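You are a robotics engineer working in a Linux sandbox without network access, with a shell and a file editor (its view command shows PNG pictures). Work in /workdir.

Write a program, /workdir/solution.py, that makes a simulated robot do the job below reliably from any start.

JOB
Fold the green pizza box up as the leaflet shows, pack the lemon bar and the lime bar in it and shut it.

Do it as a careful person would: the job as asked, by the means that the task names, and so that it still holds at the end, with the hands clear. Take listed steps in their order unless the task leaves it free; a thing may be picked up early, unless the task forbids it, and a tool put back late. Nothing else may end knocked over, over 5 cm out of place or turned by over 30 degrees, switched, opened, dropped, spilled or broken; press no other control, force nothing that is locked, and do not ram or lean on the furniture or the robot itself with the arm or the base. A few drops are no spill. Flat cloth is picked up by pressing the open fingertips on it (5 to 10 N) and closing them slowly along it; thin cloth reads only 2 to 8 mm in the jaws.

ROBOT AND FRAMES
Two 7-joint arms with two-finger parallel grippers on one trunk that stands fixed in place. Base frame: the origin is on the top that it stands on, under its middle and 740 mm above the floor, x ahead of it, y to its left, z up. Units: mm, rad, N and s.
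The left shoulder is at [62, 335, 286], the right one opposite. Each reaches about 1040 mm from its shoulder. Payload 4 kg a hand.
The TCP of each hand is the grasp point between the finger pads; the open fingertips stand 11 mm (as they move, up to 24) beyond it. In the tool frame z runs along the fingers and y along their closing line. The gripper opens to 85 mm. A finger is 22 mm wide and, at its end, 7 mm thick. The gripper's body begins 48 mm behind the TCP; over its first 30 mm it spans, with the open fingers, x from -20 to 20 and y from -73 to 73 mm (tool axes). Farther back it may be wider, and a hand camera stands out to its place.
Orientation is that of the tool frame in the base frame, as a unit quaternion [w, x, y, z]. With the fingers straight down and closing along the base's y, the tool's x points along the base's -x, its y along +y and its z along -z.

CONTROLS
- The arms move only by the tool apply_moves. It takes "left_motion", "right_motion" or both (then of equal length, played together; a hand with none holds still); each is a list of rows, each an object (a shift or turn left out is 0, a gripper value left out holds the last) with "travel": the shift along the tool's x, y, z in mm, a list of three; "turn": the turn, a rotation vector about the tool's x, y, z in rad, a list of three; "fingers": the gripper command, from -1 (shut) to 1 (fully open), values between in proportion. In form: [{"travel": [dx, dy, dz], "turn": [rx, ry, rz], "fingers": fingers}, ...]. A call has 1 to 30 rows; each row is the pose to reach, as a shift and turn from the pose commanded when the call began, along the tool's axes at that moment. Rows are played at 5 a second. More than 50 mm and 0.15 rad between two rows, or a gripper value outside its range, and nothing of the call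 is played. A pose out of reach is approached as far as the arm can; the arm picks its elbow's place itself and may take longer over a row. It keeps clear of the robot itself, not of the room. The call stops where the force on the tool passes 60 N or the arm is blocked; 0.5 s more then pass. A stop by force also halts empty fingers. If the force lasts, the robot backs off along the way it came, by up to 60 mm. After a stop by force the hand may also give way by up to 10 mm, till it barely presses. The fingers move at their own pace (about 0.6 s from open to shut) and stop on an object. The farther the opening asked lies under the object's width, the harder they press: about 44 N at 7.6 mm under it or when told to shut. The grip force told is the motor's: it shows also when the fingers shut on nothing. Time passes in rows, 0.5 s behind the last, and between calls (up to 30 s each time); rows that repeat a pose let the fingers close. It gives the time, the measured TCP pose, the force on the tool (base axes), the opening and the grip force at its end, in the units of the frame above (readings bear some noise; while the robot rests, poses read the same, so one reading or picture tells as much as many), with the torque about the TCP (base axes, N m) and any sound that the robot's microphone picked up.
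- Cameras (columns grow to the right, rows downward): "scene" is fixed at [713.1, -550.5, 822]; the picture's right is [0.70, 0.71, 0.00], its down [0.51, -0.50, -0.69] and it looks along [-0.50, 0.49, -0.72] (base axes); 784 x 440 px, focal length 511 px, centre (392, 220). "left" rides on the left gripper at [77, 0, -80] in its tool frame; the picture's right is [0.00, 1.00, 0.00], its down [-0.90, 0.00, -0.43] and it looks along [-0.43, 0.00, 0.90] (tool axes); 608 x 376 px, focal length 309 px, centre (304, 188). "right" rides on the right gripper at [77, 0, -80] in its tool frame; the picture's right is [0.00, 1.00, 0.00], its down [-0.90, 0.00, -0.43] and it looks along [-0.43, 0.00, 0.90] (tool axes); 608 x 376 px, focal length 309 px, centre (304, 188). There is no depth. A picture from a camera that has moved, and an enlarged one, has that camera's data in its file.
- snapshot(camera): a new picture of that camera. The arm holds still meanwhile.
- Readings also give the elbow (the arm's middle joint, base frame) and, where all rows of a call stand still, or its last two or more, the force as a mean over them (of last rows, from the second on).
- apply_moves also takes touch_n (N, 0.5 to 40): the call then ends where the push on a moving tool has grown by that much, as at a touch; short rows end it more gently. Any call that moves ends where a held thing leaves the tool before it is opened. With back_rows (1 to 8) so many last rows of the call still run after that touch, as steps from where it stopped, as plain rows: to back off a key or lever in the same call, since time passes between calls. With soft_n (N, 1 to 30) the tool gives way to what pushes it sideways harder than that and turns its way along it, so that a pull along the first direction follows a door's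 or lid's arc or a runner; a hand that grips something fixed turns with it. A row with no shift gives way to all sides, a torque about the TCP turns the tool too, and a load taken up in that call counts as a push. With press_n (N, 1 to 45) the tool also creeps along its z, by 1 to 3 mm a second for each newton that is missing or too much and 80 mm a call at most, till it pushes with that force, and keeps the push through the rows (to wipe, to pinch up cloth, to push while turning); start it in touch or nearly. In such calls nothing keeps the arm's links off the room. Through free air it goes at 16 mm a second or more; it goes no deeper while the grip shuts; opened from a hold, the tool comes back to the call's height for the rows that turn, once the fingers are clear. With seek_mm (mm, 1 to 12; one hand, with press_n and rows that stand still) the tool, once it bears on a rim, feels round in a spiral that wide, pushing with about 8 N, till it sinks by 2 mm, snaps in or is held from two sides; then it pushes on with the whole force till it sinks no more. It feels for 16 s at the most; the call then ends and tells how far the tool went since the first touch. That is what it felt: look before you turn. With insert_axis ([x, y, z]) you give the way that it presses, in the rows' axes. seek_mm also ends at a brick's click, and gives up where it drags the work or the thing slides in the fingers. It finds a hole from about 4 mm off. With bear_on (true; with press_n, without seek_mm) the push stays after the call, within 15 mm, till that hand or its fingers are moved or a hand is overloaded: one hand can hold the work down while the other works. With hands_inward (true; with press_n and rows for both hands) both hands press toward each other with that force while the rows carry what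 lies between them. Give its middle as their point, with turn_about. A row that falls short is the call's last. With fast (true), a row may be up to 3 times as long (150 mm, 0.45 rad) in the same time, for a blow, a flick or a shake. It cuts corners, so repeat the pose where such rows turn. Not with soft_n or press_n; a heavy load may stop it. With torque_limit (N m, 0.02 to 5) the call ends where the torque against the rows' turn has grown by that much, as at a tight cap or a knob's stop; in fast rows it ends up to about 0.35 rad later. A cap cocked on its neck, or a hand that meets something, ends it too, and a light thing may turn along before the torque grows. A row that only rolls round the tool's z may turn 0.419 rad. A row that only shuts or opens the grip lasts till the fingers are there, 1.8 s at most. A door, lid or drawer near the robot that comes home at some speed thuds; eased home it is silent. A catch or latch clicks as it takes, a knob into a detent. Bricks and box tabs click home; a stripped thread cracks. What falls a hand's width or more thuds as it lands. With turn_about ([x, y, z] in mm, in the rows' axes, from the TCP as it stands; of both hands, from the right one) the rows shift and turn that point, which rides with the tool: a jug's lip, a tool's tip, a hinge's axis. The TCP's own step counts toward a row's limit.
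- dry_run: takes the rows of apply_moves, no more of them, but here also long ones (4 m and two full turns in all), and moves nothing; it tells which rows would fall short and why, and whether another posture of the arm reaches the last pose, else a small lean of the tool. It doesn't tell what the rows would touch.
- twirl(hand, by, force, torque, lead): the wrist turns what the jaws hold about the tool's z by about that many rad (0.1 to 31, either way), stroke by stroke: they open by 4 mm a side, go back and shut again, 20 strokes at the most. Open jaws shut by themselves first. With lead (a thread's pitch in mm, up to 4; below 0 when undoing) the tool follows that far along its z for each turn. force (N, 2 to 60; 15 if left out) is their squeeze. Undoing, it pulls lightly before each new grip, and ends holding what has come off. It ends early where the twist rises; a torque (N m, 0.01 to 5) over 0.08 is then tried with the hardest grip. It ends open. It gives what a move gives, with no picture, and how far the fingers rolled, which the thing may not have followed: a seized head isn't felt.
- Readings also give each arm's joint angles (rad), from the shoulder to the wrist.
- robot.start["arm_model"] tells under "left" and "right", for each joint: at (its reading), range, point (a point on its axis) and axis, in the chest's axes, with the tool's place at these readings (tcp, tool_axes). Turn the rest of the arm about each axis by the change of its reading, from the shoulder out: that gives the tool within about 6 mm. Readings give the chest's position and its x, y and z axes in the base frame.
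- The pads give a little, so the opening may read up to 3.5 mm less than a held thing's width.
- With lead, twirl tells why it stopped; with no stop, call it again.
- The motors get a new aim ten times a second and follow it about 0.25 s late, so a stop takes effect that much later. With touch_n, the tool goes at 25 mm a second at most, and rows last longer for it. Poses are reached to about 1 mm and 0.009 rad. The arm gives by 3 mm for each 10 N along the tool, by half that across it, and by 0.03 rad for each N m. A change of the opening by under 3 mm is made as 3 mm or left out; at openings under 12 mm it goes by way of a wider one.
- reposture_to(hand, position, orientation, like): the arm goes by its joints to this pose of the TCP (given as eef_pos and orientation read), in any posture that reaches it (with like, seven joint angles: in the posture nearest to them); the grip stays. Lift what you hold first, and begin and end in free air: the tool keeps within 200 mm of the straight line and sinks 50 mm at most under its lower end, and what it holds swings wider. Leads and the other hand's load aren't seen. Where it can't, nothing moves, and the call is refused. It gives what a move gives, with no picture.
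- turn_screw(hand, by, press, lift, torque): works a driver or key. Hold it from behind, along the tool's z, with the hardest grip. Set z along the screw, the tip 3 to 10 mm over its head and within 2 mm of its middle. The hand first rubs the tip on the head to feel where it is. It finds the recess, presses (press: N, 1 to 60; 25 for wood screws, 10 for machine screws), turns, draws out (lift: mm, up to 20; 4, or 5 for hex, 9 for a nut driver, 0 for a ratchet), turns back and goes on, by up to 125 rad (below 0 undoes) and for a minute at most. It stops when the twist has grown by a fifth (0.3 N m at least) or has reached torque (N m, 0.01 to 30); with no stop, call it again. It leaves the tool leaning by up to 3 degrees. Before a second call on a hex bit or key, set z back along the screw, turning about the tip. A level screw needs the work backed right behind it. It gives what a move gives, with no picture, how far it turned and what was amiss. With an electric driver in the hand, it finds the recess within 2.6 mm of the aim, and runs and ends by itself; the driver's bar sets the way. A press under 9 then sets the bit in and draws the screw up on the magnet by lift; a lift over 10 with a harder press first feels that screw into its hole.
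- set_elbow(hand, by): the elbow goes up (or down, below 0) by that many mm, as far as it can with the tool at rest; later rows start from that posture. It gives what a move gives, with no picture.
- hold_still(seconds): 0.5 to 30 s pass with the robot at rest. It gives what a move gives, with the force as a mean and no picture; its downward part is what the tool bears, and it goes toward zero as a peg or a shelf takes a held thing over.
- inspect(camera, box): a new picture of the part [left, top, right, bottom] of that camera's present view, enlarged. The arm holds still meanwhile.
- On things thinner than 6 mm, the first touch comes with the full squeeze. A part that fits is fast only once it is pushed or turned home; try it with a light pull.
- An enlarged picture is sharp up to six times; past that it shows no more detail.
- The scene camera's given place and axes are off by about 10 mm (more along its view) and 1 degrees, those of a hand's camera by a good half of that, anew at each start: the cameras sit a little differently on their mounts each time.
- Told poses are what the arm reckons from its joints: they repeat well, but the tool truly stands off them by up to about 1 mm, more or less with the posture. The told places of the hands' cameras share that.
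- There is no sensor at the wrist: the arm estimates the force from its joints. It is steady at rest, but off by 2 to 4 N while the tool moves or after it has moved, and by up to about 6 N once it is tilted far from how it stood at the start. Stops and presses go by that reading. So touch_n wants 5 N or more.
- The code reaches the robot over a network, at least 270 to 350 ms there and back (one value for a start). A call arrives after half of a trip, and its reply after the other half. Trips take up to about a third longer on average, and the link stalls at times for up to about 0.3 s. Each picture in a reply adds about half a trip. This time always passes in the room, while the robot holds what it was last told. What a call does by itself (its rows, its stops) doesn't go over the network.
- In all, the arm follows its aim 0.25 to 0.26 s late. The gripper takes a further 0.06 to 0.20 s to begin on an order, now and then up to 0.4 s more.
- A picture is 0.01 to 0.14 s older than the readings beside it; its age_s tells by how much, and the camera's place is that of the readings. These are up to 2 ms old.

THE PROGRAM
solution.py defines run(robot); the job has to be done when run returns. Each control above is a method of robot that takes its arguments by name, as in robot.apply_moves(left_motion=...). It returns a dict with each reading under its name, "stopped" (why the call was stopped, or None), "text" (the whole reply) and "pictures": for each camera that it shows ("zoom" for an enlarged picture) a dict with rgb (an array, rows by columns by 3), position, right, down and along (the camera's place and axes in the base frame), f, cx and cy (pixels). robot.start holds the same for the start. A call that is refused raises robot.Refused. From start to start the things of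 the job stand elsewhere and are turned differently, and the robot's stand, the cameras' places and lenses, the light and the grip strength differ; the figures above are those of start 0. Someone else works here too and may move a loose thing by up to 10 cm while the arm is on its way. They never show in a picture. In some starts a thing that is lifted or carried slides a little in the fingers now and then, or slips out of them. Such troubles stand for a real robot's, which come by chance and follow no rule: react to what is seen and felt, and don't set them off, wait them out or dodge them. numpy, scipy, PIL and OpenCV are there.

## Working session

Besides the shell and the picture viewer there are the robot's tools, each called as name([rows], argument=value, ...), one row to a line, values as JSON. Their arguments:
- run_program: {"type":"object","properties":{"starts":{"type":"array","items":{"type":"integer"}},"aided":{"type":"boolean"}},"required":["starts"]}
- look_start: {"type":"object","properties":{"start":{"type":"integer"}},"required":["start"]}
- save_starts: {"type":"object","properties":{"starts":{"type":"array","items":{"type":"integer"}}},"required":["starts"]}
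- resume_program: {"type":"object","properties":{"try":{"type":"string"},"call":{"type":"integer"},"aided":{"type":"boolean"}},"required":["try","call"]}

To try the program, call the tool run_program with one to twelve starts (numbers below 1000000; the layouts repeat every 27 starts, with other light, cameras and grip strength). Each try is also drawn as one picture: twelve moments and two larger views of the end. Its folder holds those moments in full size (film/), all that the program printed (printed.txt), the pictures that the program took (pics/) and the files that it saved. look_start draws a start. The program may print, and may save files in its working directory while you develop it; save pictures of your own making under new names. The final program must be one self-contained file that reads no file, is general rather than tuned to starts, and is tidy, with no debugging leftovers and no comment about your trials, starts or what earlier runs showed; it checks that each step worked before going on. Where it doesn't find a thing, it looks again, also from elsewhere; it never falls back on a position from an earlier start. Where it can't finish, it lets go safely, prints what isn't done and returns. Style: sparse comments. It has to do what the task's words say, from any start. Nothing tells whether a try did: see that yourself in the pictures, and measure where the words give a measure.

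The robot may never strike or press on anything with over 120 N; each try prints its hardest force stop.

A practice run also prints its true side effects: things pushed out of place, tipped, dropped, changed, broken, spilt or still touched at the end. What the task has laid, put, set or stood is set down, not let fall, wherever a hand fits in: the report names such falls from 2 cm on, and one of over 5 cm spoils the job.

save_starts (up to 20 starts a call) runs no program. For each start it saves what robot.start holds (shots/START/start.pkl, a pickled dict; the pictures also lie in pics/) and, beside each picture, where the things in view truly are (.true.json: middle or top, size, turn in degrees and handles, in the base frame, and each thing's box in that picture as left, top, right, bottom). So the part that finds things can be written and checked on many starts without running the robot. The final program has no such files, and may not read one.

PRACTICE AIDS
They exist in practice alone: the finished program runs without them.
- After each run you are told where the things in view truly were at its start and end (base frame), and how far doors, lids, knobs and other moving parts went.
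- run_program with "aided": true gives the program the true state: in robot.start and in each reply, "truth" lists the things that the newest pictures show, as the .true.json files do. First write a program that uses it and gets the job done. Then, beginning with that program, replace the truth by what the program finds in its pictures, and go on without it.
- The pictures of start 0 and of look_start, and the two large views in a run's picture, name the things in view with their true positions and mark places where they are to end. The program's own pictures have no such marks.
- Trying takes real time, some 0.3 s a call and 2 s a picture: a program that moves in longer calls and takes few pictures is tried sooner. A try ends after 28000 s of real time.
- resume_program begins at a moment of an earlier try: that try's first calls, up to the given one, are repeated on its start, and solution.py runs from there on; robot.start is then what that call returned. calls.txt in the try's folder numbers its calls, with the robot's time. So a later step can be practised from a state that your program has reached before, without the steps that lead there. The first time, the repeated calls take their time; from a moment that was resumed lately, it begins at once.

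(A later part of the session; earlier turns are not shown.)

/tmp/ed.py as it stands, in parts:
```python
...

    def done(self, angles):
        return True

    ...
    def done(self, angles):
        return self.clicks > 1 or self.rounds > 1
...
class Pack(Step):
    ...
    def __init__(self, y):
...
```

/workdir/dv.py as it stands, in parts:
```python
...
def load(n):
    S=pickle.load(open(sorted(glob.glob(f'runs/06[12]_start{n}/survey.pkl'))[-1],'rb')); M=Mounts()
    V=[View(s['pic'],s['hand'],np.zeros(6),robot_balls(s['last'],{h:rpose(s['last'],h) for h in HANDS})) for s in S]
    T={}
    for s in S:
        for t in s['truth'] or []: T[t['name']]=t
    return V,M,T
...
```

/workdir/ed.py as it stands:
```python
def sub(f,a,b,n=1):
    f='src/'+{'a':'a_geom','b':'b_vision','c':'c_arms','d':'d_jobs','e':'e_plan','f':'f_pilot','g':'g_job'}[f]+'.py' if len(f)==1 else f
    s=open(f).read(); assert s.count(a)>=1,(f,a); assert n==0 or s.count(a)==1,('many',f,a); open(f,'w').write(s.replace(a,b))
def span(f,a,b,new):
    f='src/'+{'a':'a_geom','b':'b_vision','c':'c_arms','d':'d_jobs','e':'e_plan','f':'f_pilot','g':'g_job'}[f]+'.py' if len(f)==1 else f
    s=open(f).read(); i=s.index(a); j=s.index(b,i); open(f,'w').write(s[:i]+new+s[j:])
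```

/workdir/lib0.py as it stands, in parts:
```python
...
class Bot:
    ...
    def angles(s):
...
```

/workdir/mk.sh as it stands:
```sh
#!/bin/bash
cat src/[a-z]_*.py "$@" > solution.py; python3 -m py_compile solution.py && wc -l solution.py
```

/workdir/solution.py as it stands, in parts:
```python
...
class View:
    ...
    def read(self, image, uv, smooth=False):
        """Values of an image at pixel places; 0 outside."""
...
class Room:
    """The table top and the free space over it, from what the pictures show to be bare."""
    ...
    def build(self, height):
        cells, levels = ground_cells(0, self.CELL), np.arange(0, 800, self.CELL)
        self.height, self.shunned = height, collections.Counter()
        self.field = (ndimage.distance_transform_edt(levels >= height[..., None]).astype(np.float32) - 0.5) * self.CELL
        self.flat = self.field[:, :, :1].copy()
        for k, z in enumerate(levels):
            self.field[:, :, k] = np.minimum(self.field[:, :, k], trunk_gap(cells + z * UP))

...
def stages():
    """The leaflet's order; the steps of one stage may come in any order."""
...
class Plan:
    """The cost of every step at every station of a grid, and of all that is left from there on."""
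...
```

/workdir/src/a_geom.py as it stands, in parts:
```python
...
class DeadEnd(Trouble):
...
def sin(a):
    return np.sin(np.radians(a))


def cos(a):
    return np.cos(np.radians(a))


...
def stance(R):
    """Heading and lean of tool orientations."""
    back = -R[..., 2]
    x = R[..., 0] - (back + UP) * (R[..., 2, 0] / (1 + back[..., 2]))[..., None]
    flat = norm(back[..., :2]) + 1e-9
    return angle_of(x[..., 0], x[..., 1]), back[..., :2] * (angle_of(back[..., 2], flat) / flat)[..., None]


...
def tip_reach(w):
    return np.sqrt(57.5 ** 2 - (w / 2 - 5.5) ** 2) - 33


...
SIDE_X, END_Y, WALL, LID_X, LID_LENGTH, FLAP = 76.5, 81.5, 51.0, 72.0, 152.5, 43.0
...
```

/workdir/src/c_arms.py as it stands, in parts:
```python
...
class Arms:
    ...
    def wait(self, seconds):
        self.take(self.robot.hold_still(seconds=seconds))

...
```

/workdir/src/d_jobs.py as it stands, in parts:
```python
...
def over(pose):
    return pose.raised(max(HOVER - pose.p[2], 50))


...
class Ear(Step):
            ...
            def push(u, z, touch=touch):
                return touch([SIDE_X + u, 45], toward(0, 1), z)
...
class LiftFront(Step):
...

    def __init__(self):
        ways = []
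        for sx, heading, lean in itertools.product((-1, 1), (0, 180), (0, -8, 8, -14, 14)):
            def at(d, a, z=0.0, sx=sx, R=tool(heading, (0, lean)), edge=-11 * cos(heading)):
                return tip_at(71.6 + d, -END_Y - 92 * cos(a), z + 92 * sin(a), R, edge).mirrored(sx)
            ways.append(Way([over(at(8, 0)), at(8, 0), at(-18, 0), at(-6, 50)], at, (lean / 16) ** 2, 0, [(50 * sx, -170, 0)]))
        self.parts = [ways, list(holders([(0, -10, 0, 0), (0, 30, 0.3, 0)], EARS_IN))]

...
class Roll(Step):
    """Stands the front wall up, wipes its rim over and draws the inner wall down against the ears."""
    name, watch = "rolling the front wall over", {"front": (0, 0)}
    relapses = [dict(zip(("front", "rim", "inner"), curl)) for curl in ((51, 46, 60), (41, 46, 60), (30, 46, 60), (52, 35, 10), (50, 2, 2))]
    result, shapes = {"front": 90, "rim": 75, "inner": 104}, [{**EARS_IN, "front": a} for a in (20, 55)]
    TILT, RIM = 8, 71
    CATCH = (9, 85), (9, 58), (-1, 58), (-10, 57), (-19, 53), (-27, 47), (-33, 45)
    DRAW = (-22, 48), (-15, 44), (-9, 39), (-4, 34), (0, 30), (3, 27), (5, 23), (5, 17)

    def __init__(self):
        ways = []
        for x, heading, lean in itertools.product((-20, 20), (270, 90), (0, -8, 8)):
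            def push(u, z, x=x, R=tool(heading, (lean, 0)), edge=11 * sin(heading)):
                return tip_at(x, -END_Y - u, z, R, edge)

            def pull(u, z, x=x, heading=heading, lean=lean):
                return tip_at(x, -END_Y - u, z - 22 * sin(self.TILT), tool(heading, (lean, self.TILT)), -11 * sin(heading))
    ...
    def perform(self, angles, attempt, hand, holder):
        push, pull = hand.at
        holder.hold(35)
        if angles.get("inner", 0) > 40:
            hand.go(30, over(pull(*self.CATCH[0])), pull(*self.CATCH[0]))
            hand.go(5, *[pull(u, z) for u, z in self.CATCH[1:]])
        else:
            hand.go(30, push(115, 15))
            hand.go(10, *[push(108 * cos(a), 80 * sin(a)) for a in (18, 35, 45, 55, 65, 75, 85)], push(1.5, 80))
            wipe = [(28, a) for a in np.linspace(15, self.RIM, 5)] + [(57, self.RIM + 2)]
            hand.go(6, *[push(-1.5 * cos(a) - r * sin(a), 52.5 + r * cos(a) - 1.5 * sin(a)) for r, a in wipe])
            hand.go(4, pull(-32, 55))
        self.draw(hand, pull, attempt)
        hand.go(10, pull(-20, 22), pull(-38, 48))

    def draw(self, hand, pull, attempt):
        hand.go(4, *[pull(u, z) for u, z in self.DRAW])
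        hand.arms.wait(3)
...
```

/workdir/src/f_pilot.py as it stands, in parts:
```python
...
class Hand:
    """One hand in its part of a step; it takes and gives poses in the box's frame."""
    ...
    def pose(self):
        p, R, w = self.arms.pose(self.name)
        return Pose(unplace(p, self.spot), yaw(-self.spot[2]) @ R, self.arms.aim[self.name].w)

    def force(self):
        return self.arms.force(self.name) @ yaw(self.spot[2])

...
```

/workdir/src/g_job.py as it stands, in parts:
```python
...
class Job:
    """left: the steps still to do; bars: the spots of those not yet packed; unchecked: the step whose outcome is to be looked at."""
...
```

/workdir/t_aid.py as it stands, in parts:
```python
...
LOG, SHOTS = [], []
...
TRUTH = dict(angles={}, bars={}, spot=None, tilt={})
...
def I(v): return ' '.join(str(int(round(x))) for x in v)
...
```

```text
truly, at the start (base frame, mm): green pizza box middle [179.0, 78.0, 2.0], turned 36.0 degrees; lemon bar middle [-1.0, -163.0, 10.0], turned 154.0 degrees; green pizza box inside top [178.0, 79.0, 3.0], turned 36.0 degrees; lime bar middle [140.0, -189.0, 10.0], turned 177.0 degrees; leaflet middle [477.0, 81.0, 133.0], turned -91.0 degrees; green pizza box right front ear middle [324.0, 50.0, 2.0], turned to -0.0 degrees (shut 90.0, open 0.0); green pizza box inner wall middle [275.0, -56.0, 2.0], turned to 0.0 degrees (shut 90.0, open 0.0); green pizza box wall top middle [258.0, -33.0, 2.0], turned to -0.0 degrees (shut 90.0, open 0.0); green pizza box front wall middle [241.0, -10.0, 2.0], turned to -0.0 degrees (shut 90.0, open 0.0); green pizza box right side middle [262.0, 137.0, 2.0], turned to -0.0 degrees (shut 90.0, open 0.0); loaf tin middle [495.0, -280.0, 35.0], turned -84.0 degrees; green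 pizza box left front ear middle [158.0, -69.0, 2.0], turned to -0.0 degrees (shut 90.0, open 0.0); green pizza box left side middle [96.0, 18.0, 2.0], turned to -0.0 degrees (shut 90.0, open 0.0); green pizza box right back ear middle [200.0, 224.0, 2.0], turned to 0.0 degrees (shut 90.0, open 0.0); green pizza box back wall middle [116.0, 165.0, 2.0], turned to -0.0 degrees (shut 90.0, open 0.0)
truly, at the end (base frame, mm): green pizza box middle [286.0, -134.0, 2.0], turned 12.0 degrees; lemon bar middle [-1.0, -163.0, 10.0], turned 154.0 degrees; green pizza box inside top [286.0, -133.0, 3.0], turned 12.0 degrees; lime bar middle [140.0, -189.0, 10.0], turned 177.0 degrees; green pizza box inner wall middle [308.0, -236.0, 56.0], turned to 53.7 degrees (shut 90.0, open 0.0); green pizza box right front ear middle [351.0, -204.0, 28.0], turned to 82.8 degrees (shut 90.0, open 0.0); green pizza box right side middle [362.0, -118.0, 27.0], turned to 87.4 degrees (shut 90.0, open 0.0); green pizza box lid middle [242.0, 70.0, 2.0], turned to 0.2 degrees (shut 90.0, open 0.0); green pizza box left back ear middle [223.0, -68.0, 27.0], turned to 89.6 degrees (shut 90.0, open 0.0); green pizza box left front ear middle [257.0, -221.0, 27.0], turned to 89.2 degrees (shut 90.0, open 0.0); green pizza box wall top middle [312.0, -254.0, 36.0], turned to 46.4 degrees (shut 90.0, open 0.0); green pizza box front wall middle [308.0, -234.0, 17.0], turned to 37.7 degrees (shut 90.0, open 0.0); green pizza box back wall middle [263.0, -29.0, 2.0], turned to -0.3 degrees (shut 90.0, open 0.0); green pizza box left lid wing middle [152.0, 54.0, 2.0], turned to 0.5 degrees (shut 90.0, open 0.0); green pizza box left side middle [211.0, -151.0, 27.0], turned to 90.1 degrees (shut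 90.0, open 0.0); green pizza box right back ear middle [318.0, -48.0, 28.0], turned to 91.9 degrees (shut 90.0, open 0.0)
truly, parts that move: green pizza box right front ear turns from 90 (shut) to 0 (open) degrees: -0 at the start, -71.1 to 157.1 on the way, 82.8 at the end; green pizza box inner wall turns from 90 (shut) to 0 (open) degrees: 0 at the start, 0 to 68 on the way, 53.7 at the end; green pizza box wall top turns from 90 (shut) to 0 (open) degrees: -0 at the start, -0.1 to 87.1 on the way, 46.4 at the end; green pizza box front wall turns from 90 (shut) to 0 (open) degrees: -0 at the start, -0.2 to 90.5 on the way, 37.7 at the end; green pizza box right side turns from 90 (shut) to 0 (open) degrees: -0 at the start, -0.1 to 158.6 on the way, 87.4 at the end; green pizza box left front ear turns from 90 (shut) to 0 (open) degrees: -0 at the start, -58.8 to 155.3 on the way, 89.2 at the end; green pizza box left side turns from 90 (shut) to 0 (open) degrees: -0 at the start, -0.1 to 154.9 on the way, 90.1 at the end; green pizza box right back ear turns from 90 (shut) to 0 (open) degrees: 0 at the start, -71 to 160.7 on the way, 91.9 at the end
Stopped: rolling the front wall over does not work
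Not done: rolling the front wall over, locking the front wall, folding up a wing, folding up a flap, raising the back wall, packing the bars, bringing the lid down, shutting the lid

start 2: the program ran to its end; ended at 639 s after 295 calls; force stops 0; side effects: none; picture: runs/086_start2/film.png
truly, at the start (base frame, mm): green pizza box middle [166.0, 53.0, 2.0], turned -17.0 degrees; lemon bar middle [26.0, -195.0, 10.0], turned 34.0 degrees; green pizza box inside top [166.0, 55.0, 3.0], turned -17.0 degrees; lime bar middle [173.0, -292.0, 10.0], turned -170.0 degrees; leaflet middle [440.0, 133.0, 133.0], turned -93.0 degrees; loaf tin middle [495.0, -280.0, 35.0], turned -84.0 degrees; green pizza box right side middle [264.0, 24.0, 2.0], turned to -0.0 degrees (shut 90.0, open 0.0); green pizza box right back ear middle [294.0, 126.0, 2.0], turned to 0.0 degrees (shut 90.0, open 0.0); green pizza box right front ear middle [233.0, -79.0, 2.0], turned to -0.0 degrees (shut 90.0, open 0.0)
truly, at the end (base frame, mm): green pizza box middle [242.0, -93.0, 2.0], turned 23.0 degrees; lemon bar middle [26.0, -195.0, 10.0], turned 34.0 degrees; green pizza box inside top [242.0, -91.0, 3.0], turned 23.0 degrees; lime bar middle [173.0, -292.0, 10.0], turned -170.0 degrees; green pizza box inner wall middle [283.0, -187.0, 56.0], turned to 58.2 degrees (shut 90.0, open 0.0); green pizza box right front ear middle [316.0, -147.0, 26.0], turned to 88.1 degrees (shut 90.0, open 0.0); green pizza box right side middle [312.0, -63.0, 28.0], turned to 91.5 degrees (shut 90.0, open 0.0); green pizza box lid middle [160.0, 99.0, 2.0], turned to 0.8 degrees (shut 90.0, open 0.0); green pizza box left back ear middle [168.0, -40.0, 27.0],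 turned to 89.5 degrees (shut 90.0, open 0.0); green pizza box wall top middle [291.0, -205.0, 37.0], turned to 44.8 degrees (shut 90.0, open 0.0); green pizza box left front ear middle [231.0, -184.0, 26.0], turned to 88.2 degrees (shut 90.0, open 0.0); green pizza box front wall middle [283.0, -186.0, 18.0], turned to 38.7 degrees (shut 90.0, open 0.0); green pizza box back wall middle [200.0, 6.0, 2.0], turned to -1.1 degrees (shut 90.0, open 0.0); green pizza box left lid wing middle [74.0, 66.0, 2.0], turned to 0.6 degrees (shut 90.0, open 0.0); green pizza box left side middle [173.0, -123.0, 28.0], turned to 91.2 degrees (shut 90.0, open 0.0); green pizza box right back ear middle [255.0, -2.0, 27.0], turned to 88.6 degrees (shut 90.0, open 0.0)
truly, parts that move: green pizza box right side turns from 90 (shut) to 0 (open) degrees: -0 at the start, -0 to 157.9 on the way, 91.5 at the end; green pizza box right back ear turns from 90 (shut) to 0 (open) degrees: 0 at the start, -68.8 to 155.1 on the way, 88.6 at the end; green pizza box right front ear turns from 90 (shut) to 0 (open) degrees: -0 at the start, -67.1 to 156.8 on the way, 88.1 at the end; green pizza box back wall turns from 90 (shut) to 0 (open) degrees: -0 at the start, -2.9 to 0.3 on the way, -1.1 at the end; green pizza box left back ear turns from 90 (shut) to 0 (open) degrees: 0 at the start, -64 to 156.2 on the way, 89.5 at the end; green pizza box lid turns from 90 (shut) to 0 (open) degrees: 0 at the start, -0.3 to 2.3 on the way, 0.8 at the end; green pizza box left lid wing turns from 90 (shut) to 0 (open) degrees: 0 at the start, 0 to 0.6 on the way, 0.6 at the end; green pizza box left side turns from 90 (shut) to 0 (open) degrees: -0 at the start, -0.1 to 156.5 on the way, 91.2 at the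 end
Stopped: rolling the front wall over does not work
Not done: rolling the front wall over, locking the front wall, folding up a wing, folding up a flap, raising the back wall, packing the bars, bringing the lid down, shutting the lid

start 25: the program ran to its end; ended at 551 s after 251 calls; force stops 0; side effects: none; picture: runs/086_start25/film.png
truly, at the start (base frame, mm): green pizza box middle [148.0, -166.0, 2.0], turned -165.0 degrees; lemon bar middle [259.0, 112.0, 10.0], turned 108.0 degrees; green pizza box inside top [149.0, -168.0, 3.0], turned -165.0 degrees; lime bar middle [202.0, 260.0, 10.0], turned 86.0 degrees; green pizza box left lid wing middle [291.0, -348.0, 2.0], turned to 0.0 degrees (shut 90.0, open 0.0); green pizza box left back ear middle [274.0, -244.0, 2.0], turned to 0.0 degrees (shut 90.0, open 0.0); green pizza box left side middle [247.0, -140.0, 2.0], turned to -0.0 degrees (shut 90.0, open 0.0); green pizza box lid middle [202.0, -369.0, 2.0], turned to 0.0 degrees (shut 90.0, open 0.0); green pizza box back wall middle [176.0, -270.0, 2.0], turned to -0.0 degrees (shut 90.0, open 0.0); green pizza box lid flap middle [227.0, -463.0, 2.0], turned to 0.0 degrees (shut 90.0, open 0.0); green pizza box left front ear middle [220.0, -36.0, 2.0], turned to -0.0 degrees (shut 90.0, open 0.0)
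truly, at the end (base frame, mm): green pizza box middle [226.0, -20.0, 2.0], turned 168.0 degrees; lemon bar middle [-1.0, 159.0, 10.0], turned -180.0 degrees; green pizza box inside top [226.0, -22.0, 3.0], turned 168.0 degrees; lime bar middle [202.0, 260.0, 10.0], turned 86.0 degrees; green pizza box wall top middle [242.0, 57.0, 53.0], turned to 80.8 degrees (shut 90.0, open 0.0); green pizza box inner wall middle [242.0, 53.0, 28.0], turned to 98.3 degrees (shut 90.0, open 0.0); green pizza box front wall middle [243.0, 60.0, 27.0], turned to 89.5 degrees (shut 90.0, open 0.0); green pizza box right side middle [152.0, -5.0, 27.0], turned to 91.4 degrees (shut 90.0, open 0.0); green pizza box left side middle [301.0, -36.0, 27.0], turned to 91.5 degrees (shut 90.0, open 0.0); green pizza box left back ear middle [257.0, -106.0, 26.0], turned to 91.3 degrees (shut 90.0, open 0.0); green pizza box right back ear middle [164.0, -88.0, 26.0], turned to 88.5 degrees (shut 90.0, open 0.0); green pizza box back wall middle [204.0, -125.0, 2.0], turned to -0.1 degrees (shut 90.0, open 0.0); green pizza box lid middle [184.0, -225.0, 2.0], turned to 0.1 degrees (shut 90.0, open 0.0); green pizza box right lid wing middle [93.0, -210.0, 2.0], turned to 0.5 degrees (shut 90.0, open 0.0); green pizza box left lid wing middle [273.0, -247.0, 2.0], turned to 0.5 degrees (shut 90.0, open 0.0); green pizza box lid flap middle [164.0, -320.0, 2.0], turned to 0.1 degrees (shut 90.0, open 0.0)
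truly, parts that move: green pizza box left lid wing turns from 90 (shut) to 0 (open) degrees: 0 at the start, 0 to 0.5 on the way, 0.5 at the end; green pizza box left back ear turns from 90 (shut) to 0 (open) degrees: 0 at the start, -68.1 to 159.4 on the way, 91.3 at the end; green pizza box left side turns from 90 (shut) to 0 (open) degrees: -0 at the start, -0.1 to 157.7 on the way, 91.5 at the end; green pizza box lid turns from 90 (shut) to 0 (open) degrees: 0 at the start, -0.3 to 2.7 on the way, 0.1 at the end; green pizza box back wall turns from 90 (shut) to 0 (open) degrees: -0 at the start, -3.2 to 0.5 on the way, -0.1 at the end; green pizza box lid flap turns from 90 (shut) to 0 (open) degrees: 0 at the start, 0 to 0.1 on the way, 0.1 at the end; green pizza box left front ear turns from 90 (shut) to 0 (open) degrees: -0 at the start, -68.2 to 156.7 on the way, 89.6 at the end; green pizza box inner wall turns from 90 (shut) to 0 (open) degrees: 0 at the start, 0 to 113.2 on the way, 98.3 at the end
Stopped: enough
Not done: folding up a wing, folding up a flap, raising the back wall, packing the bars, bringing the lid down, shutting the lid
```

```bash
cd /workdir; cat runs/086_start57/printed.txt | tail -5; tail -3 runs/086_start57/calls.txt | cut -c1-200; ls runs/086_start57; for s in 73 78 59 76 61 66 71 70 23 2 25; do echo "== $s"; grep -h "^ROLL\|^SEE Roll" runs/086_start$s/log.txt | awk '/try/{n++} n<=2' | sed 's/^ROLL *//; s/ err.*//' | tr '\n' '|' | sed 's/|try/\ntry/g' | cut -c1-420; echo; done
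```

```text
15 28.8 s apply_moves
16 29.1 s snapshot
17 29.6 s snapshot
calls.txt
film
film.png
pics
printed.txt
room.pkl
solution.py
== 73
try0 T8 R71 [88 79 15] e(-32 57) t8 F(1 3)|[81 87 25] e(-20 49) t8 F(11 11)|[90 70 108] e(-7 34) t8 F(5 0)|[90 70 108] e(-6 32) t7 F(20 11)|[90 70 108] e(-4 22) t7 F(20 11)|w [90 70 109] e(-4 22) t7 F(19 10)|SEE Roll front=53
try1 T8 R71 [51 45 64] e(-33 45) t8 F(-1 -1)|[51 45 64] e(-15 44) t8 F(0 -1)|[42 45 64] e(-4 34) t8 F(1 -1)|[36 45 63] e(-2 29) t8 F(12 7)|[28 45 63] e(2 18) t8 F(5 2)|w [28 45 63] e(3 18) t8 F(4 1)|SEE Roll front=41|

== 78
try0 T8 R75 [85 87 10] e(-31 56) t8 F(0 4)|[81 90 19] e(-21 50) t8 F(8 12)|[90 68 112] e(-8 34) t8 F(5 0)|[90 74 106] e(-8 32) t7 F(13 8)|[90 76 104] e(-7 22) t7 F(16 10)|w [90 80 101] e(-7 22) t7 F(15 9)|SEE Roll front=89|

== 59
try0 T8 R75 [86 84 10] e(-33 58) t8 F(0 2)|[82 84 32] e(-21 48) t7 F(12 11)|[90 70 106] e(-9 33) t7 F(6 0)|[90 70 106] e(-9 31) t7 F(21 14)|[90 70 106] e(-9 21) t6 F(24 17)|w [90 70 107] e(-8 21) t6 F(23 16)|SEE Roll front=52
try1 T8 R75 [51 45 63] e(-33 46) t8 F(1 -1)|[51 45 63] e(-15 45) t8 F(2 0)|[44 45 62] e(-4 35) t8 F(0 0)|[39 44 62] e(-1 29) t8 F(7 4)|[32 44 62] e(-1 19) t8 F(9 5)|w [32 44 62] e(0 18) t8 F(8 5)|SEE Roll front=41|

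== 76
try0 T8 R75 [87 81 13] e(-33 57) t8 F(0 2)|[82 90 18] e(-21 50) t7 F(7 7)|[90 70 108] e(-9 34) t7 F(7 -2)|[90 70 108] e(-8 34) t7 F(13 7)|[90 70 109] e(-9 25) t6 F(15 10)|w [90 70 109] e(-8 25) t6 F(15 10)|SEE Roll front=54
try1 T8 R75 [51 45 64] e(-33 46) t8 F(-1 -1)|[50 45 64] e(-15 45) t8 F(1 0)|[42 45 63] e(-4 34) t8 F(1 -2)|[36 45 62] e(-1 29) t7 F(6 2)|[30 45 62] e(3 19) t8 F(4 1)|w [30 45 62] e(3 18) t7 F(4 1)|SEE Roll front=42|

== 61
try0 T5 R71 [86 83 10] e(-32 57) t5 F(1 4)|[80 92 14] e(-20 51) t4 F(8 11)|[90 57 114] e(-10 37) t4 F(8 1)|[90 74 106] e(-7 33) t4 F(15 9)|[90 76 104] e(-7 24) t3 F(16 11)|w [90 79 101] e(-7 23) t3 F(17 10)|SEE Roll front=92|

== 66
try0 T8 R71 [86 81 14] e(-33 56) t8 F(-2 2)|[83 72 54] e(-20 45) t7 F(13 7)|w [84 66 67] e(-18 43) t7 F(12 4)|SEE Roll front=46
try1 T8 R71 [50 46 52] e(-33 46) t8 F(0 0)|[49 46 52] e(-15 46) t8 F(-1 1)|[45 46 52] e(-4 35) t8 F(-1 -1)|[40 46 52] e(-3 31) t7 F(6 3)|[35 46 52] e(-3 22) t7 F(9 4)|w [32 46 52] e(-2 21) t7 F(8 4)|SEE Roll front=29|

== 71
try0 T8 R71 [90 71 22] e(-32 56) t8 F(1 2)|[88 68 89] e(-16 37) t7 F(9 0)|w [88 68 91] e(-15 37) t7 F(8 -1)|SEE Roll front=50
try1 T8 R71 [70 51 66] e(-30 51) t8 F(-7 15)|[64 51 69] e(-25 52) t7 F(10 18)|[64 44 76] e(-23 51) t6 F(20 42)|SEE Roll front=40|

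== 70
try0 T8 R71 [88 83 11] e(-33 56) t8 F(-2 3)|[89 80 85] e(-15 37) t7 F(5 1)|w [89 80 86] e(-14 37) t7 F(4 1)|SEE Roll front=49
try1 T8 R71 [50 39 58] e(-34 47) t8 F(0 2)|[50 39 58] e(-16 46) t8 F(-2 1)|[47 39 58] e(-5 35) t8 F(-1 1)|[36 39 57] e(-1 28) t7 F(4 2)|[30 39 57] e(3 19) t8 F(1 2)|w [30 39 57] e(3 19) t8 F(1 2)|SEE Roll front=39|

== 23
try0 T8 R67 [86 87 11] e(-31 54) t8 F(-1 1)|[84 73 56] e(-19 44) t7 F(13 7)|w [85 68 68] e(-17 42) t7 F(12 4)|SEE Roll front=49
try1 T8 R67 [49 47 54] e(-33 46) t8 F(-1 -2)|[49 47 54] e(-15 44) t8 F(0 0)|[47 47 54] e(-4 34) t8 F(0 -1)|[40 47 54] e(-0 29) t7 F(3 2)|[37 47 54] e(1 19) t7 F(6 3)|w [37 47 54] e(1 19) t7 F(5 3)|SEE Roll front=32|

== 2
try0 T8 R67 [87 80 15] e(-33 56) t8 F(1 6)|[87 49 102] e(-16 37) t7 F(13 4)|w [88 54 103] e(-14 37) t7 F(9 4)|SEE Roll front=50
try1 T8 R67 [50 45 58] e(-33 46) t8 F(-1 3)|[50 45 58] e(-15 45) t8 F(1 1)|[47 44 58] e(-4 34) t8 F(1 2)|[37 44 58] e(-2 28) t7 F(8 7)|[29 44 58] e(3 18) t7 F(5 5)|w [29 44 58] e(3 18) t7 F(5 5)|SEE Roll front=38|

== 25
try0 T8 R67 [86 81 14] e(-32 57) t8 F(2 6)|[80 89 21] e(-22 50) t7 F(12 10)|[90 67 113] e(-8 34) t7 F(9 -2)|[90 72 108] e(-8 31) t7 F(18 8)|[90 74 106] e(-7 22) t6 F(18 10)|w [90 78 103] e(-6 22) t7 F(17 8)|SEE Roll front=93|
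```

```bash
cd /workdir && ./mk.sh && /usr/bin/time -v python3 stub.py 3 2>&1 | grep -i "maximum res\|elapsed"; free -m | head -2; dmesg 2>/dev/null | tail -3; grep -n "CARRY\|TROUBLE\|^DO\|^DRAG\|^SEE" runs/086_start70/log.txt | cut -c1-130 | head -70
```

```text
2001 solution.py
               total        used        free      shared  buff/cache   available
Mem:            3984         341        3693          13         148        3643
10:DO Fold s+ try0 box(50 149 2) left:(144 -54 25) h180 l(0 -10) right:(-44 0 27) h180 l(0 0)
35:SEE Fold s+ s+=90 e+-=-25 e++=-24 err([ 1.8 -1.5 -0.4]) 
36:DRAG right (76 0 43) h90 l(0 0) (46 152 0)->(180 -132 36) n29
37:CARRY lemon left 1/0 (58 -178 -86)->(-60 -240 270)
61:DRAG right (76 0 43) h90 l(0 0) (42 151 0)->(180 -132 36) n29
62:CARRY lime left 0/0 (263 -209 32)->(260 540 0)
65:TROUBLE a pose was out of reach @play<must<fly<bring<approach
68:DRAG right (76 0 43) h90 l(0 0) (45 150 0)->(180 -132 36) n29
69:CARRY lime left 1/0 (263 -207 30)->(200 540 300)
86:TROUBLE there is no clear way for the hands @search<fly<bring<carry<h
96:DRAG right (76 0 43) h90 l(0 0) (45 151 0)->(180 -132 36) n29
97:CARRY lime left 2/0 (263 -212 -149)->(200 520 30)
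109:TROUBLE there is no clear way for the hands @search<fly<bring<carry<h
120:DRAG right (76 0 43) h90 l(0 0) (44 150 0)->(180 -132 36) n29
121:CARRY lime left 3/1 (266 -210 30)->(260 540 300)
134:TROUBLE there is no clear way for the hands @search<fly<bring<carry<h
144:DRAG right (76 0 43) h90 l(0 0) (43 153 0)->(180 -132 36) n29
145:CARRY lime left 4/1 (265 -211 31)->(260 540 0)
162:TROUBLE a pose was out of reach @play<must<fly<bring<approach
165:DRAG right (76 0 43) h90 l(0 0) (44 151 0)->(180 -132 36) n29
166:CARRY lime left 0/0 (265 -216 31)->(260 540 0)
178:TROUBLE there is no clear way for the hands @search<fly<bring<carry<h
189:DRAG right (76 0 43) h90 l(0 0) (44 151 0)->(180 -132 36) n29
190:CARRY lime left 1/0 (266 -215 -150)->(200 540 300)
202:TROUBLE there is no clear way for the hands @search<fly<bring<carry<h
213:DRAG right (76 0 43) h90 l(0 0) (44 150 0)->(180 -132 36) n29
214:CARRY lime right 0/0 (268 -212 30)->(320 -340 210)
218:TROUBLE a pose was out of reach @play<must<fly<bring<approach
223:DRAG right (76 0 43) h90 l(0 0) (43 151 0)->(180 -132 36) n29
224:CARRY lime left 2/1 (267 -216 30)->(200 520 30)
236:TROUBLE there is no clear way for the hands @search<fly<bring<carry<h
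246:DRAG right (76 0 43) h90 l(0 0) (44 151 0)->(180 -132 36) n29
247:CARRY lime left 3/1 (268 -212 30)->(260 540 300)
259:TROUBLE there is no clear way for the hands @search<fly<bring<carry<h
270:DRAG right (76 0 43) h90 l(0 0) (44 153 0)->(180 -132 36) n29
271:CARRY lime left 4/1 (268 -213 31)->(260 540 0)
300:TROUBLE there is no clear way for the hands @search<fly<bring<carry<h
318:DRAG right (76 0 43) h90 l(0 0) (44 151 0)->(180 -132 36) n29
319:CARRY lime left 0/0 (269 -222 31)->(260 540 0)
331:TROUBLE there is no clear way for the hands @search<fly<bring<carry<h
342:DRAG right (76 0 43) h90 l(0 0) (44 151 0)->(180 -132 36) n29
343:CARRY lime left 1/0 (270 -221 -150)->(200 540 300)
355:TROUBLE there is no clear way for the hands @search<fly<bring<carry<h
366:DRAG right (76 0 43) h90 l(0 0) (44 151 0)->(180 -132 36) n29
367:CARRY lime right 0/0 (272 -218 30)->(320 -340 210)
389:DRAG right (76 0 43) h90 l(0 0) (44 151 0)->(180 -132 36) n29
402:DO Fold s- try0 box(181 -132 36) left:(-144 54 25) h180 l(0 10) right:(44 0 27) h0 l(0 0)
423:SEE Fold s- s-=85 e--=-12 e-+=-12 err([-0.4 -1.1 -0.2]) 
424:DO Fold s- try1 box(181 -130 35) left:(-144 50 24) h180 l(0 0) right:(44 -4 28) h0 l(0 -10)
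439:SEE Fold s- s-=94 e--=-40 e-+=-40 err([-0.  -1.3 -0.3]) 
440:DO Ear e-+ try0 box(181 -130 35) left:(-124 82 40) h-90 l(-12 0) right:(4 -129 29) h-45 l(8 -8)
456:SEE Ear e-+ e-+=93 err([ 0.1 -1.1  0.6]) 
457:DO Ear e++ try0 box(182 -129 35) left:(121 84 40) h180 l(0 12) right:(4 -49 29) h135 l(8 -8)
474:SEE Ear e++ e++=89 err([-0.2 -0.4 -0.4]) 
475:DRAG left (-76 -42 43) h-90 l(0 0) (182 -128 35)->(165 -44 12) n11
487:DO Ear e+- try0 box(164 -45 12) right:(124 -82 40) h-90 l(12 0) left:(0 50 28) h-0 l(0 12)
503:SEE Ear e+- e+-=90 err([ 0.2 -0.8 -0.1]) 
504:DO Ear e-- try0 box(164 -44 12) left:(-121 -82 40) h-135 l(-8 8) right:(5 45 28) h-90 l(12 0)
521:SEE Ear e-- e--=91 err([ 0.2 -0.2  0.1]) 
522:DO LiftFront try0 box(164 -42 12) right:(91 -170 25) h180 l(0 8) left:(0 -6 28) h0 l(0 10)
541:SEE LiftFront front=14 err([ 1.  -0.3 -0.3]) 
542:DO Roll try0 box(165 -43 12) left:(20 -208 39) h-90 l(0 0) right:(-37 170 29) h-0 l(-18 0)
551:TROUBLE a pose would be out of reach @rehearse<do<h<advance<advance
554:DO Roll try0 box(164 -44 12) left:(23 -208 40) h-90 l(8 0) right:(-37 170 28) h90 l(-18 0)
575:SEE Roll front=49 err([ 0.9 -0.4  0.4]) 
576:DO Roll try1 box(166 -41 12) left:(-20 -208 39) h-90 l(0 0) right:(-37 170 29) h180 l(-18 0)
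578:TROUBLE a pose was out of reach @play<must<fly<bring<approach
581:DO Roll try1 box(166 -41 13) left:(23 -208 40) h-90 l(8 0) right:(-35 165 28) h135 l(-13 -13)
605:SEE Roll front=39 err([ 1.2 -0.9  0.5]) 
606:DRAG left (-76 -42 43) h-90 l(0 0) (166 -42 12)->(165 -44 12) n2
```

```bash
cd /workdir && sed -n 1,165p src/f_pilot.py; sed -n '62,66p;160,163p;214,219p;549,552p;576,579p' runs/086_start70/log.txt | cut -c1-420; grep -h "#dry" runs/086_start70/log.txt | grep short | cut -c1-330
```

```text
# ---------------------------------------------------------------- finding ways through the room

def polar(hand, pose):
    """Bearing and distance of the wrist from the shoulder, height, roll and lean: moves in these keep the joints in range."""
    _, wrist, roll, _ = arm_shape(hand, pose.p, pose.R)
    d = wrist - shoulder(hand)
    return np.r_[angle_of(d[0], d[1]), norm(d[:2]), pose.p[2], roll, stance(pose.R)[1]]


def polar_course(hand, corners):
    """Places and orientations of the rows that lead through polar corners."""
    course = []
    for a, b in zip(corners, corners[1:]):
        d, out = b - a, max(a[1], b[1]) + 120
        swing = np.radians(abs(d[0])) * out + abs(d[1]) + np.radians(norm(d[4:])) * WRIST
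        n = int(np.ceil(max(np.hypot(swing, d[2]) / 44, (abs(d[0] + d[3]) + norm(d[4:])) / 7.6)))
        course += [a + d * k / n for k in range(1, n + 1)]
    course = np.array(course or corners[-1:])
    R = tool(course[:, 0] + course[:, 3], course[:, 4:])
    return np.c_[shoulder(hand)[:2] + toward(course[:, 0], course[:, 1]).T + WRIST * R[:, :2, 2], course[:, 2]], R


def sweep(hand, a, b):
    return [Pose(p, R, b.w) for p, R in zip(*polar_course(hand, [polar(hand, a), polar(hand, b)]))]


def arrays(poses):
    return np.array([q.p for q in poses]), np.array([q.R for q in poses]), max(q.w for q in poses)


def bodies(hand, poses):
    return body(hand, *arrays(poses))


def perches(room, hand):
    """Poses well above the table from which a hand can look on or keep out of the way."""
    bearing, out, z, roll = np.mgrid[-108:109:12, 130:500:60, 240:331:90, -135:136:45].reshape(4, -1)
    p, R = np.c_[shoulder(hand)[:2] + toward(bearing, out).T, z], tool(bearing + roll)
    balls, radii, slack, _ = body(hand, p, R, 0)
    usable = (slack > 25) & ((room.gap(balls) - radii).min(1) > 30)
    return p[usable], R[usable], balls[usable], radii


class Flight:
    """A search for the legs that take the hands to their goals one at a time. A state gives each hand's polar place."""

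    def __init__(self, pilot, goals, movers):
        self.pilot, self.movers, self.chance = pilot, movers, np.random.default_rng(1)
        ends = pilot.arms.aim, {**pilot.arms.aim, **goals}
        self.w = {h: max(end[h].w for end in ends) for h in HANDS}
        self.start, self.end = ({h: tuple(polar(h, end[h])) for h in HANDS} for end in ends)
        self.funnels = {h: [(end[h].p, max(-20, self.gaps(h, *arrays([end[h]])[:2], state)[0] - 3))
                            for end, state in zip(ends, (self.start, self.end))] for h in HANDS}

    def body(self, hand, p, R):
        balls, radii, slack, _ = body(hand, p, R, self.w[hand])
        load = self.pilot.load.get(hand, np.zeros((0, 3)))
        return np.concatenate([balls, p[:, None] + load @ R.swapaxes(1, 2)], 1), np.r_[radii, np.zeros(len(load))], slack

    def gaps(self, hand, p, R, state):
        """Room round the arm at each pose; none where the joints can't take it."""
        balls, radii, slack = self.body(hand, p, R)
        other = self.body(OTHER[hand], *polar_course(OTHER[hand], np.array([state[OTHER[hand]]])))
        gap = np.minimum(self.pilot.room.gap(balls), self.pilot.things.query(balls, distance_upper_bound=110)[0]) - radii
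        return np.where(slack > -4, np.minimum(gap.min(1), ball_gap(balls, radii, *other[:2]) - 6), -99)

    def leg(self, hand, state, goal, lifts):
        best, loaded = (np.inf, None), hand in self.pilot.load
        for lift in (None, *lifts):
            corners = np.array([state[hand], state[hand], goal, goal])
            corners[1:3, 2] = corners[1:3, 2] if lift is None else corners[:, 2].max() + lift
            p, R = polar_course(hand, corners)
            cost = 0.08 * len(p) + 0.3 * cramped(hand, p, R).sum() + loaded * p[:, 2].max() / 80
            if cost < best[0]:
                gaps = self.gaps(hand, p, R, state)
                least = np.min([np.minimum(6, gap + norm(p - end) / 20) for end, gap in self.funnels[hand]], 0)
                cost += (np.clip(1 - gaps / (16 if loaded else 35), 0, 1) ** 2).sum() if (gaps > least).all() else np.inf
                best = min(best, (cost, (hand, p, R)), key=first)
        return best

    def legs(self, a, b, lifts=()):
        options = []
        for order in itertools.permutations(h for h in HANDS if a[h] != b[h]):
            state, total, legs = dict(a), 0, []
            for hand in order:
                cost, leg = self.leg(hand, state, b[hand], lifts) if total < np.inf else (total, None)
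                state[hand], total, legs = b[hand], total + cost, legs + [leg]
            options.append((total, legs))
        return min(options, key=first)

    def wander(self, state):
        hand = self.chance.choice(self.movers)
        corners = np.array([self.start[hand], self.end[hand], state[hand]])
        via = corners[self.chance.integers(3, size=6), range(6)] + self.chance.normal(0, [22, 110, 0, 25, 3, 3])
        via[2] = self.chance.choice([90, 120, 160, 200] if hand in self.pilot.load else [HOVER, HOVER, 240, 330, 400])
        return {**state, hand: tuple(via)}

    def search(self):
        """Tries the direct courses; if they are blocked or tight, grows chains of random states from both ends."""
        best, trees = self.legs(self.start, self.end, (0, 30, 60, 110, 180)), ([[self.start]], [[self.end]])
        for k in range(1500):
            if best[0] < 7 + k / 25:
                break
            grown, other = trees[k % 2], trees[1 - k % 2]
            chain = min((grown[i] for i in self.chance.integers(len(grown), size=2)), key=len)
            chain = chain + [self.wander(chain[-1])]
            if self.legs(*chain[-2:])[0] < np.inf:
                grown.append(chain)
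                for far in (other[0], other[self.chance.integers(len(other))]):
                    if self.legs(chain[-1], far[-1])[0] < np.inf:
                        states = (chain + far[::-1])[::-1 if k % 2 else 1]
                        costs, legs = zip(*map(self.legs, states, states[1:]))
                        best = min(best, (sum(costs), sum(legs, [])), key=first)
        if best[0] == np.inf:
            raise NoWay("there is no clear way for the hands")
        return best[1]


class Pilot:
    """Moves the hands between the things; load holds the points of a carried bar in the tool frame."""

    def __init__(self, arms, room):
        self.arms, self.room, self.things, self.load = arms, room, None, {}
        self.perches = {h: perches(room, h) for h in HANDS}

    def perch(self, hand, sight=None, busy=(), elsewhere=False):
        """A pose near the present one, or elsewhere, that sees the points of sight and is clear of the other hand's busy poses."""
        p, R, balls, radii = self.perches[hand]
        now = self.arms.aim[hand]
        roll = arm_shape(hand, p, R)[2] - arm_shape(hand, now.p, now.R)[2]
        cost = (norm(p - now.p) + 3 * abs(roll)) / 2500 + 0.8 * cramped(hand, p, R) + np.maximum(-SIDE[hand] * p[:, 1], 0) / 200
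        cost += elsewhere * 1.5 * np.exp(-(norm(p - now.p) + 2 * abs(roll)) / 150)
        if sight is None:
            cost += abs(SIDE[hand] * p[:, 1] - 520) / 300 + abs(p[:, 0] - 380) / 600 - p[:, 2] / 600
        else:
            seen = ((sight - p[:, None]) @ R - LENS) @ turn([0, -LENS_TILT, 0])
            up, across = seen[..., 0] / seen[..., 2], seen[..., 1] / seen[..., 2]
            cost += p[:, 2] / 900 - 2 * ((abs(across) < 0.92) & (up < 0.57) & (up > -0.15)).mean(1)
        other, best = bodies(OTHER[hand], busy)[:2] if busy else None, (np.inf, 0)
        for k in np.argsort(cost):
            if cost[k] > best[0]:
                break
            best = min(best, (cost[k] + (3 * strain(ball_gap(balls[k], radii, *other).min() - 10, 70) if busy else 0), k))
        if best[0] == np.inf:
            raise NoWay("one hand finds no place clear of the other")
        return Pose(p[best[1]], R[best[1]], now.w if hand in self.load else 0)

    def bring(self, goals, free=HANDS):
        """Takes the hands to their goals; free hands may be sent out of the way, or aside to be untwisted."""
        self.fly(goals, free)
        twisted = [h for h in goals if h in free and self.arms.twisted(h)]
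        if twisted:
            self.fly({h: self.perch(h) for h in free}, free)
            for h in twisted:
                self.arms.reposture(h, self.arms.aim[h])
            self.fly(goals, free)

    def fly(self, goals, free):
        widths = {h: q.w for h, q in {**self.arms.aim, **goals}.items()}
        legs = [(h, [Pose(*row, widths[h]) for row in zip(p, R)]) for h, p, R in Flight(self, goals, sorted({*goals, *free})).search()]
        while legs:
            batch = dict([legs.pop(0)])
            if legs and legs[0][0] not in batch and self.apart(dict([*batch.items(), legs[0]])):
CARRY lime left 0/0 (263 -209 32)->(260 540 0)
  #68 188s apply |l F(1 0 0) |r*7 p(390 -85 239) w0/30 F(-1 -2 1) 
  #69 190s apply |l*21 p(-42 -223 185) w67/0 F(2 0 1) |r*21 p(419 -134 280) w0/30 F(0 0 -2) left hand out of reach, approached as far as the arm can: row 4 (row 4: the arm would meet the other arm; short by 11.0 mm and 0.087 rad)
TROUBLE a pose was out of reach @play<must<fly<bring<approach
  ~ (45 150 0) sh0.91 d3.1 
  #156 406s apply |l*5 p(266 -32 400) w66/0 F(1 0 0) |r F(1 -1 0) 
  #157 411s apply |l*27 p(228 -144 401) w66/0 F(1 -1 0) |r F(0 -1 0) left hand out of reach, approached as far as the arm can: row 22 (row 22: the arm would meet the other arm; short by 4.0 mm and 0.087 rad)
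TROUBLE a pose was out of reach @play<must<fly<bring<approach
  ~ (44 151 0) sh0.85 d2.0 
CARRY lime right 0/0 (268 -212 30)->(320 -340 210)
  #204 511s apply |l*25 p(204 -215 241) w0/29 F(-1 -1 0) |r F(0 -2 0) 
  #205 514s apply |l*9 p(431 -80 329) w0/29 F(1 -1 -1) |r F(0 -2 0) 
  #206 516s apply |l F(1 -1 -1) |r*25 p(121 66 266) w66/0 F(-2 1 -1) right hand out of reach, approached as far as the arm can: row 9 (row 9: the arm would meet the other arm; short by 10.0 mm and 0.035 rad)
TROUBLE a pose was out of reach @play<must<fly<bring<approach
  ~ (43 151 0) sh0.86 d2.3 
  SEE  err([ 0.1 -0.4 -0.3]) 
  #dry right hand would fall short: row 2 (row 2: the arm would meet the other arm; short by 5.0 mm and 0.0 rad; no clear posture reaches the last pose from here; it does with the tool turned by [0.244, 0.052, 0.087] rad about the base axes)
TROUBLE a pose would be out of reach @rehearse<do<h<advance<advance
  ~ (164 -44 12) sh0.92 d1.4 
DO Roll try1 box(166 -41 12) left:(-20 -208 39) h-90 l(0 0) right:(-37 170 29) h180 l(-18 0)
  #547 1294s apply |l*12 p(193 -238 144) w0/30 F(0 -2 2) |r*12 p(93 117 141) w0/31 F(-1 0 -2) left hand out of reach, approached as far as the arm can: row 10 (row 10: the arm would meet the other arm; short by 11.0 mm and 0.017 rad)
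TROUBLE a pose was out of reach @play<must<fly<bring<approach
  ~ (166 -41 13) sh0.86 d1.5 
  #dry right hand would fall short: row 2 (row 2: the arm would meet the other arm; short by 5.0 mm and 0.0 rad; no clear posture reaches the last pose from here; it does with the tool turned by [0.244, 0.052, 0.087] rad about the base axes)
```

```bash
cd /workdir && cat > mem.py <<'E'
import resource,pickle,sys,time,numpy as np
exec(open('solution.py').read())
print('import',resource.getrusage(resource.RUSAGE_SELF).ru_maxrss//1024)
R=pickle.load(open(sys.argv[1],'rb'))
room=Room.__new__(Room); room.build(R['height']); room.table=R['table']
t=time.time(); p=Plan(room,R['spot'],stages()); print('plan',resource.getrusage(resource.RUSAGE_SELF).ru_maxrss//1024,time.time()-t,len(p.stations))
E
python3 mem.py runs/086_start57/room.pkl; ls -la runs/086_start57/ | head; cat runs/086_start57/calls.txt | head -3
```

```text
import 100
plan 523 54.970221281051636 3240
total 1468
drwxr-xr-x   4 agent agent    4096 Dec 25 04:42 .
drwxr-xr-x 159 agent agent    4096 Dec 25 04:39 ..
-rw-r--r--   1 agent agent     332 Jan  1  1970 calls.txt
drwxr-xr-x   2 agent agent    4096 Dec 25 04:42 film
-rw-r--r--   1 agent agent 1144159 Jan  1  1970 film.png
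drwxr-xr-x   2 agent agent    4096 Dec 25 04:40 pics
-rw-r--r--   1 agent agent       0 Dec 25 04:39 printed.txt
-rw-r--r--   1 agent agent  229276 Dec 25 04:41 room.pkl
-rw-r--r--   1 agent agent  104486 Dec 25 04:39 solution.py
1 3.3 s apply_moves
2 5.8 s reposture_to
3 8.7 s reposture_to
```

```bash
cd /workdir && python3 - <<'E'
from ed import *
span('d','    TILT, RIM = 8, 71','    def __init__(self):\n        ways = []\n        for x, heading, lean in itertools.product((-20, 20), (270, 90)','''    TILT = 5
    ERECT = [(108 * cos(a), 80 * sin(a)) for a in (18, 35, 45, 55, 65, 75, 85)] + [(1.5, 80)]
    WIPE = [(-1.5 * cos(a) - 28 * sin(a), 52.5 + 28 * cos(a) - 1.5 * sin(a)) for a in range(15, 76, 15)] + [(-56, 64)]
    BEND = (-32, 55.5), (-22, 49), (-15, 44), (-9, 39), (-4, 34)
    CLIMB = (1.5, 51), (-7, 56), (-26, 56)
    REBEND = (-12, 52), (-20, 45), (-22, 40), (-15, 38), (-9, 36), (-4, 33)
    SEAT = (-2, 28), (-2, 17), (8, 21), (8, 25), (8, 25), (8, 25), (8, 25), (7, 13)

''')
span('d','''        if angles.get("inner", 0) > 40:
            hand.go(30, over(pull''','    def done(self, angles):\n        return angles["front"] > 80','''        if angles.get("inner", 0) > 40:
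            hand.go(30, push(115, 35), push(55, 25))
            hand.go(10, push(28, 36), push(1.5, 44))
            hand.go(4, *[push(u, z) for u, z in self.CLIMB], *[pull(u, z) for u, z in self.REBEND])
        else:
            hand.go(30, push(115, 15))
            hand.go(10, *[push(u, z) for u, z in self.ERECT])
            hand.go(6, *[push(u, z) for u, z in self.WIPE])
            hand.go(4, *[pull(u, z) for u, z in self.BEND])
        hand.go(4, *[pull(u, z) for u, z in self.SEAT])
        hand.arms.wait(3)
        hand.go(10, pull(-20, 20), pull(-38, 48))

''')
E
cat > exp.py <<'E'


_go = Hand.go
def go(self, step, *poses):
    if not ROLLING or step > 10: return _go(self, step, *poses)
    n = max(2, len(poses) // 3) if step == 4 else 99
    for k in range(0, len(poses), n):
        _go(self, step, *poses[k:k + n])
        q = self.pose(); ln = stance(q.R)[1]; e = q.p + q.R @ [-11 * np.sign(q.R[1, 0]), 0, tip_reach(0)]; A = TRUTH['angles']
        LOG.append(f"ROLL [{A.get('front', 0):.0f} {A.get('rim', 0):.0f} {A.get('inner', 0):.0f}] e({-END_Y - e[1]:.0f} {e[2]:.0f}) F({I(self.force()[1:])})")
Hand.go = go
ROLLING = []
_perf = Roll.perform
def perform(self, angles, attempt, *hands):
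    LOG.append(f'ROLL try{attempt}'); ROLLING.append(1)
    try: _perf(self, angles, attempt, *hands)
    finally: ROLLING.clear()
Roll.perform = perform
_adv = Job.advance
def advance(self):
    if not any(isinstance(s, Lock) for s in self.left) or any(isinstance(s, Roll) and n >= MAXTRY and s in self.left for s, n in self.tries.items()): raise DeadEnd('enough')
    _adv(self)
Job.advance = advance
MAXTRY = 2
E
cat > rl.sh <<'E'
#!/bin/bash
for d in "$@"; do echo "== $d"; grep -h "^ROLL\|^SEE Roll\|^SEE Lock\|^TROUBLE" runs/$d/log.txt | sed 's/^ROLL *//; s/ err.*//' | tr '\n' '|' | sed 's/|try/\ntry/g' | cut -c1-520; echo; done
E
chmod +x rl.sh
for s in 73 59 70 76 66 2; do echo "== $s"; grep -B2 "^DO Roll try[01]" runs/086_start$s/log.txt | grep "^  #\|^DO" | cut -c1-60; done
```

```text
== 73
DO Roll try0 box(244 -64 49) right:(-23 -208 40) h90 l(-8 0)
DO Roll try1 box(248 -67 49) right:(-23 -208 40) h90 l(-8 0)
== 59
DO Roll try0 box(149 -22 12) left:(20 -208 39) h-90 l(0 0) r
DO Roll try0 box(149 -22 12) left:(23 -208 40) h-90 l(8 0) r
DO Roll try1 box(149 -22 12) left:(-17 -208 40) h-90 l(8 0) 
  #331 719s apply |l F(-1 1 1) |r*15 p(248 -15 330) w0/28 F(
DO Roll try1 box(149 -21 12) left:(-20 -208 39) h-90 l(0 0) 
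DO Roll try1 box(149 -22 12) left:(23 -208 40) h-90 l(8 0) r
== 70
DO Roll try0 box(165 -43 12) left:(20 -208 39) h-90 l(0 0) r
DO Roll try0 box(164 -44 12) left:(23 -208 40) h-90 l(8 0) r
DO Roll try1 box(166 -41 12) left:(-20 -208 39) h-90 l(0 0) 
DO Roll try1 box(166 -41 13) left:(23 -208 40) h-90 l(8 0) r
== 76
DO Roll try0 box(259 -86 179) left:(-20 -208 39) h90 l(0 0) 
DO Roll try1 box(258 -85 180) left:(20 -208 39) h90 l(0 0) r
== 66
DO Roll try0 box(260 -87 179) left:(-20 -208 39) h90 l(0 0) 
DO Roll try1 box(261 -87 178) left:(20 -208 39) h90 l(0 0) r
== 2
DO Roll try0 box(150 0 12) left:(20 -208 39) h-90 l(0 0) rig
DO Roll try0 box(149 0 12) left:(23 -208 40) h-90 l(8 0) rig
DO Roll try1 box(150 0 12) left:(-17 -208 40) h-90 l(8 0) ri
```

```bash
cd /workdir && cat > cn.py <<'E'
import sys,re
for a in sys.argv[1:]:
    run,pat=a.split(':'); n=0
    sh=0
    for l in open(f'runs/{run}/log.txt'):
        if m:=re.match(r'  #(\d+) ',l): n=int(m[1])
        if l.startswith(pat): print(run,pat,n); break
E
python3 cn.py 086_start{73,59,70}:"DO Roll try0" 086_start{76,66,2}:"DO Roll try1"
```

```text
086_start73 DO Roll try0 213
086_start59 DO Roll try0 292
086_start70 DO Roll try0 515
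086_start76 DO Roll try1 202
086_start66 DO Roll try1 197
086_start2 DO Roll try1 201
```

```bash
cd /workdir && python3 rs.py 086_start73:213:Roll 086_start59:292:Roll 086_start70:515:Roll "086_start76:202:Roll:self.angles.update(front=51,rim=46,inner=60)" "086_start66:197:Roll:self.angles.update(front=51,rim=46,inner=55)" "086_start2:201:Roll:self.angles.update(front=51,rim=46,inner=58)" && ./mk.sh t_aid.py exp.py t_res.py
```

```text
086_start73 499.3 206 [244. -64.  48.] {}
086_start59 645.1 285 [149. -21.  12.] {}
086_start70 1225.9 508 [165. -43.  12.] {}
086_start76 464.5 191 [258. -85. 180.] {'front': 20}
086_start66 451.4 188 [260. -87. 179.] {'front': 18}
086_start2 459.0 192 [149.  -0.  12.] {'front': 20}
2132 solution.py
```

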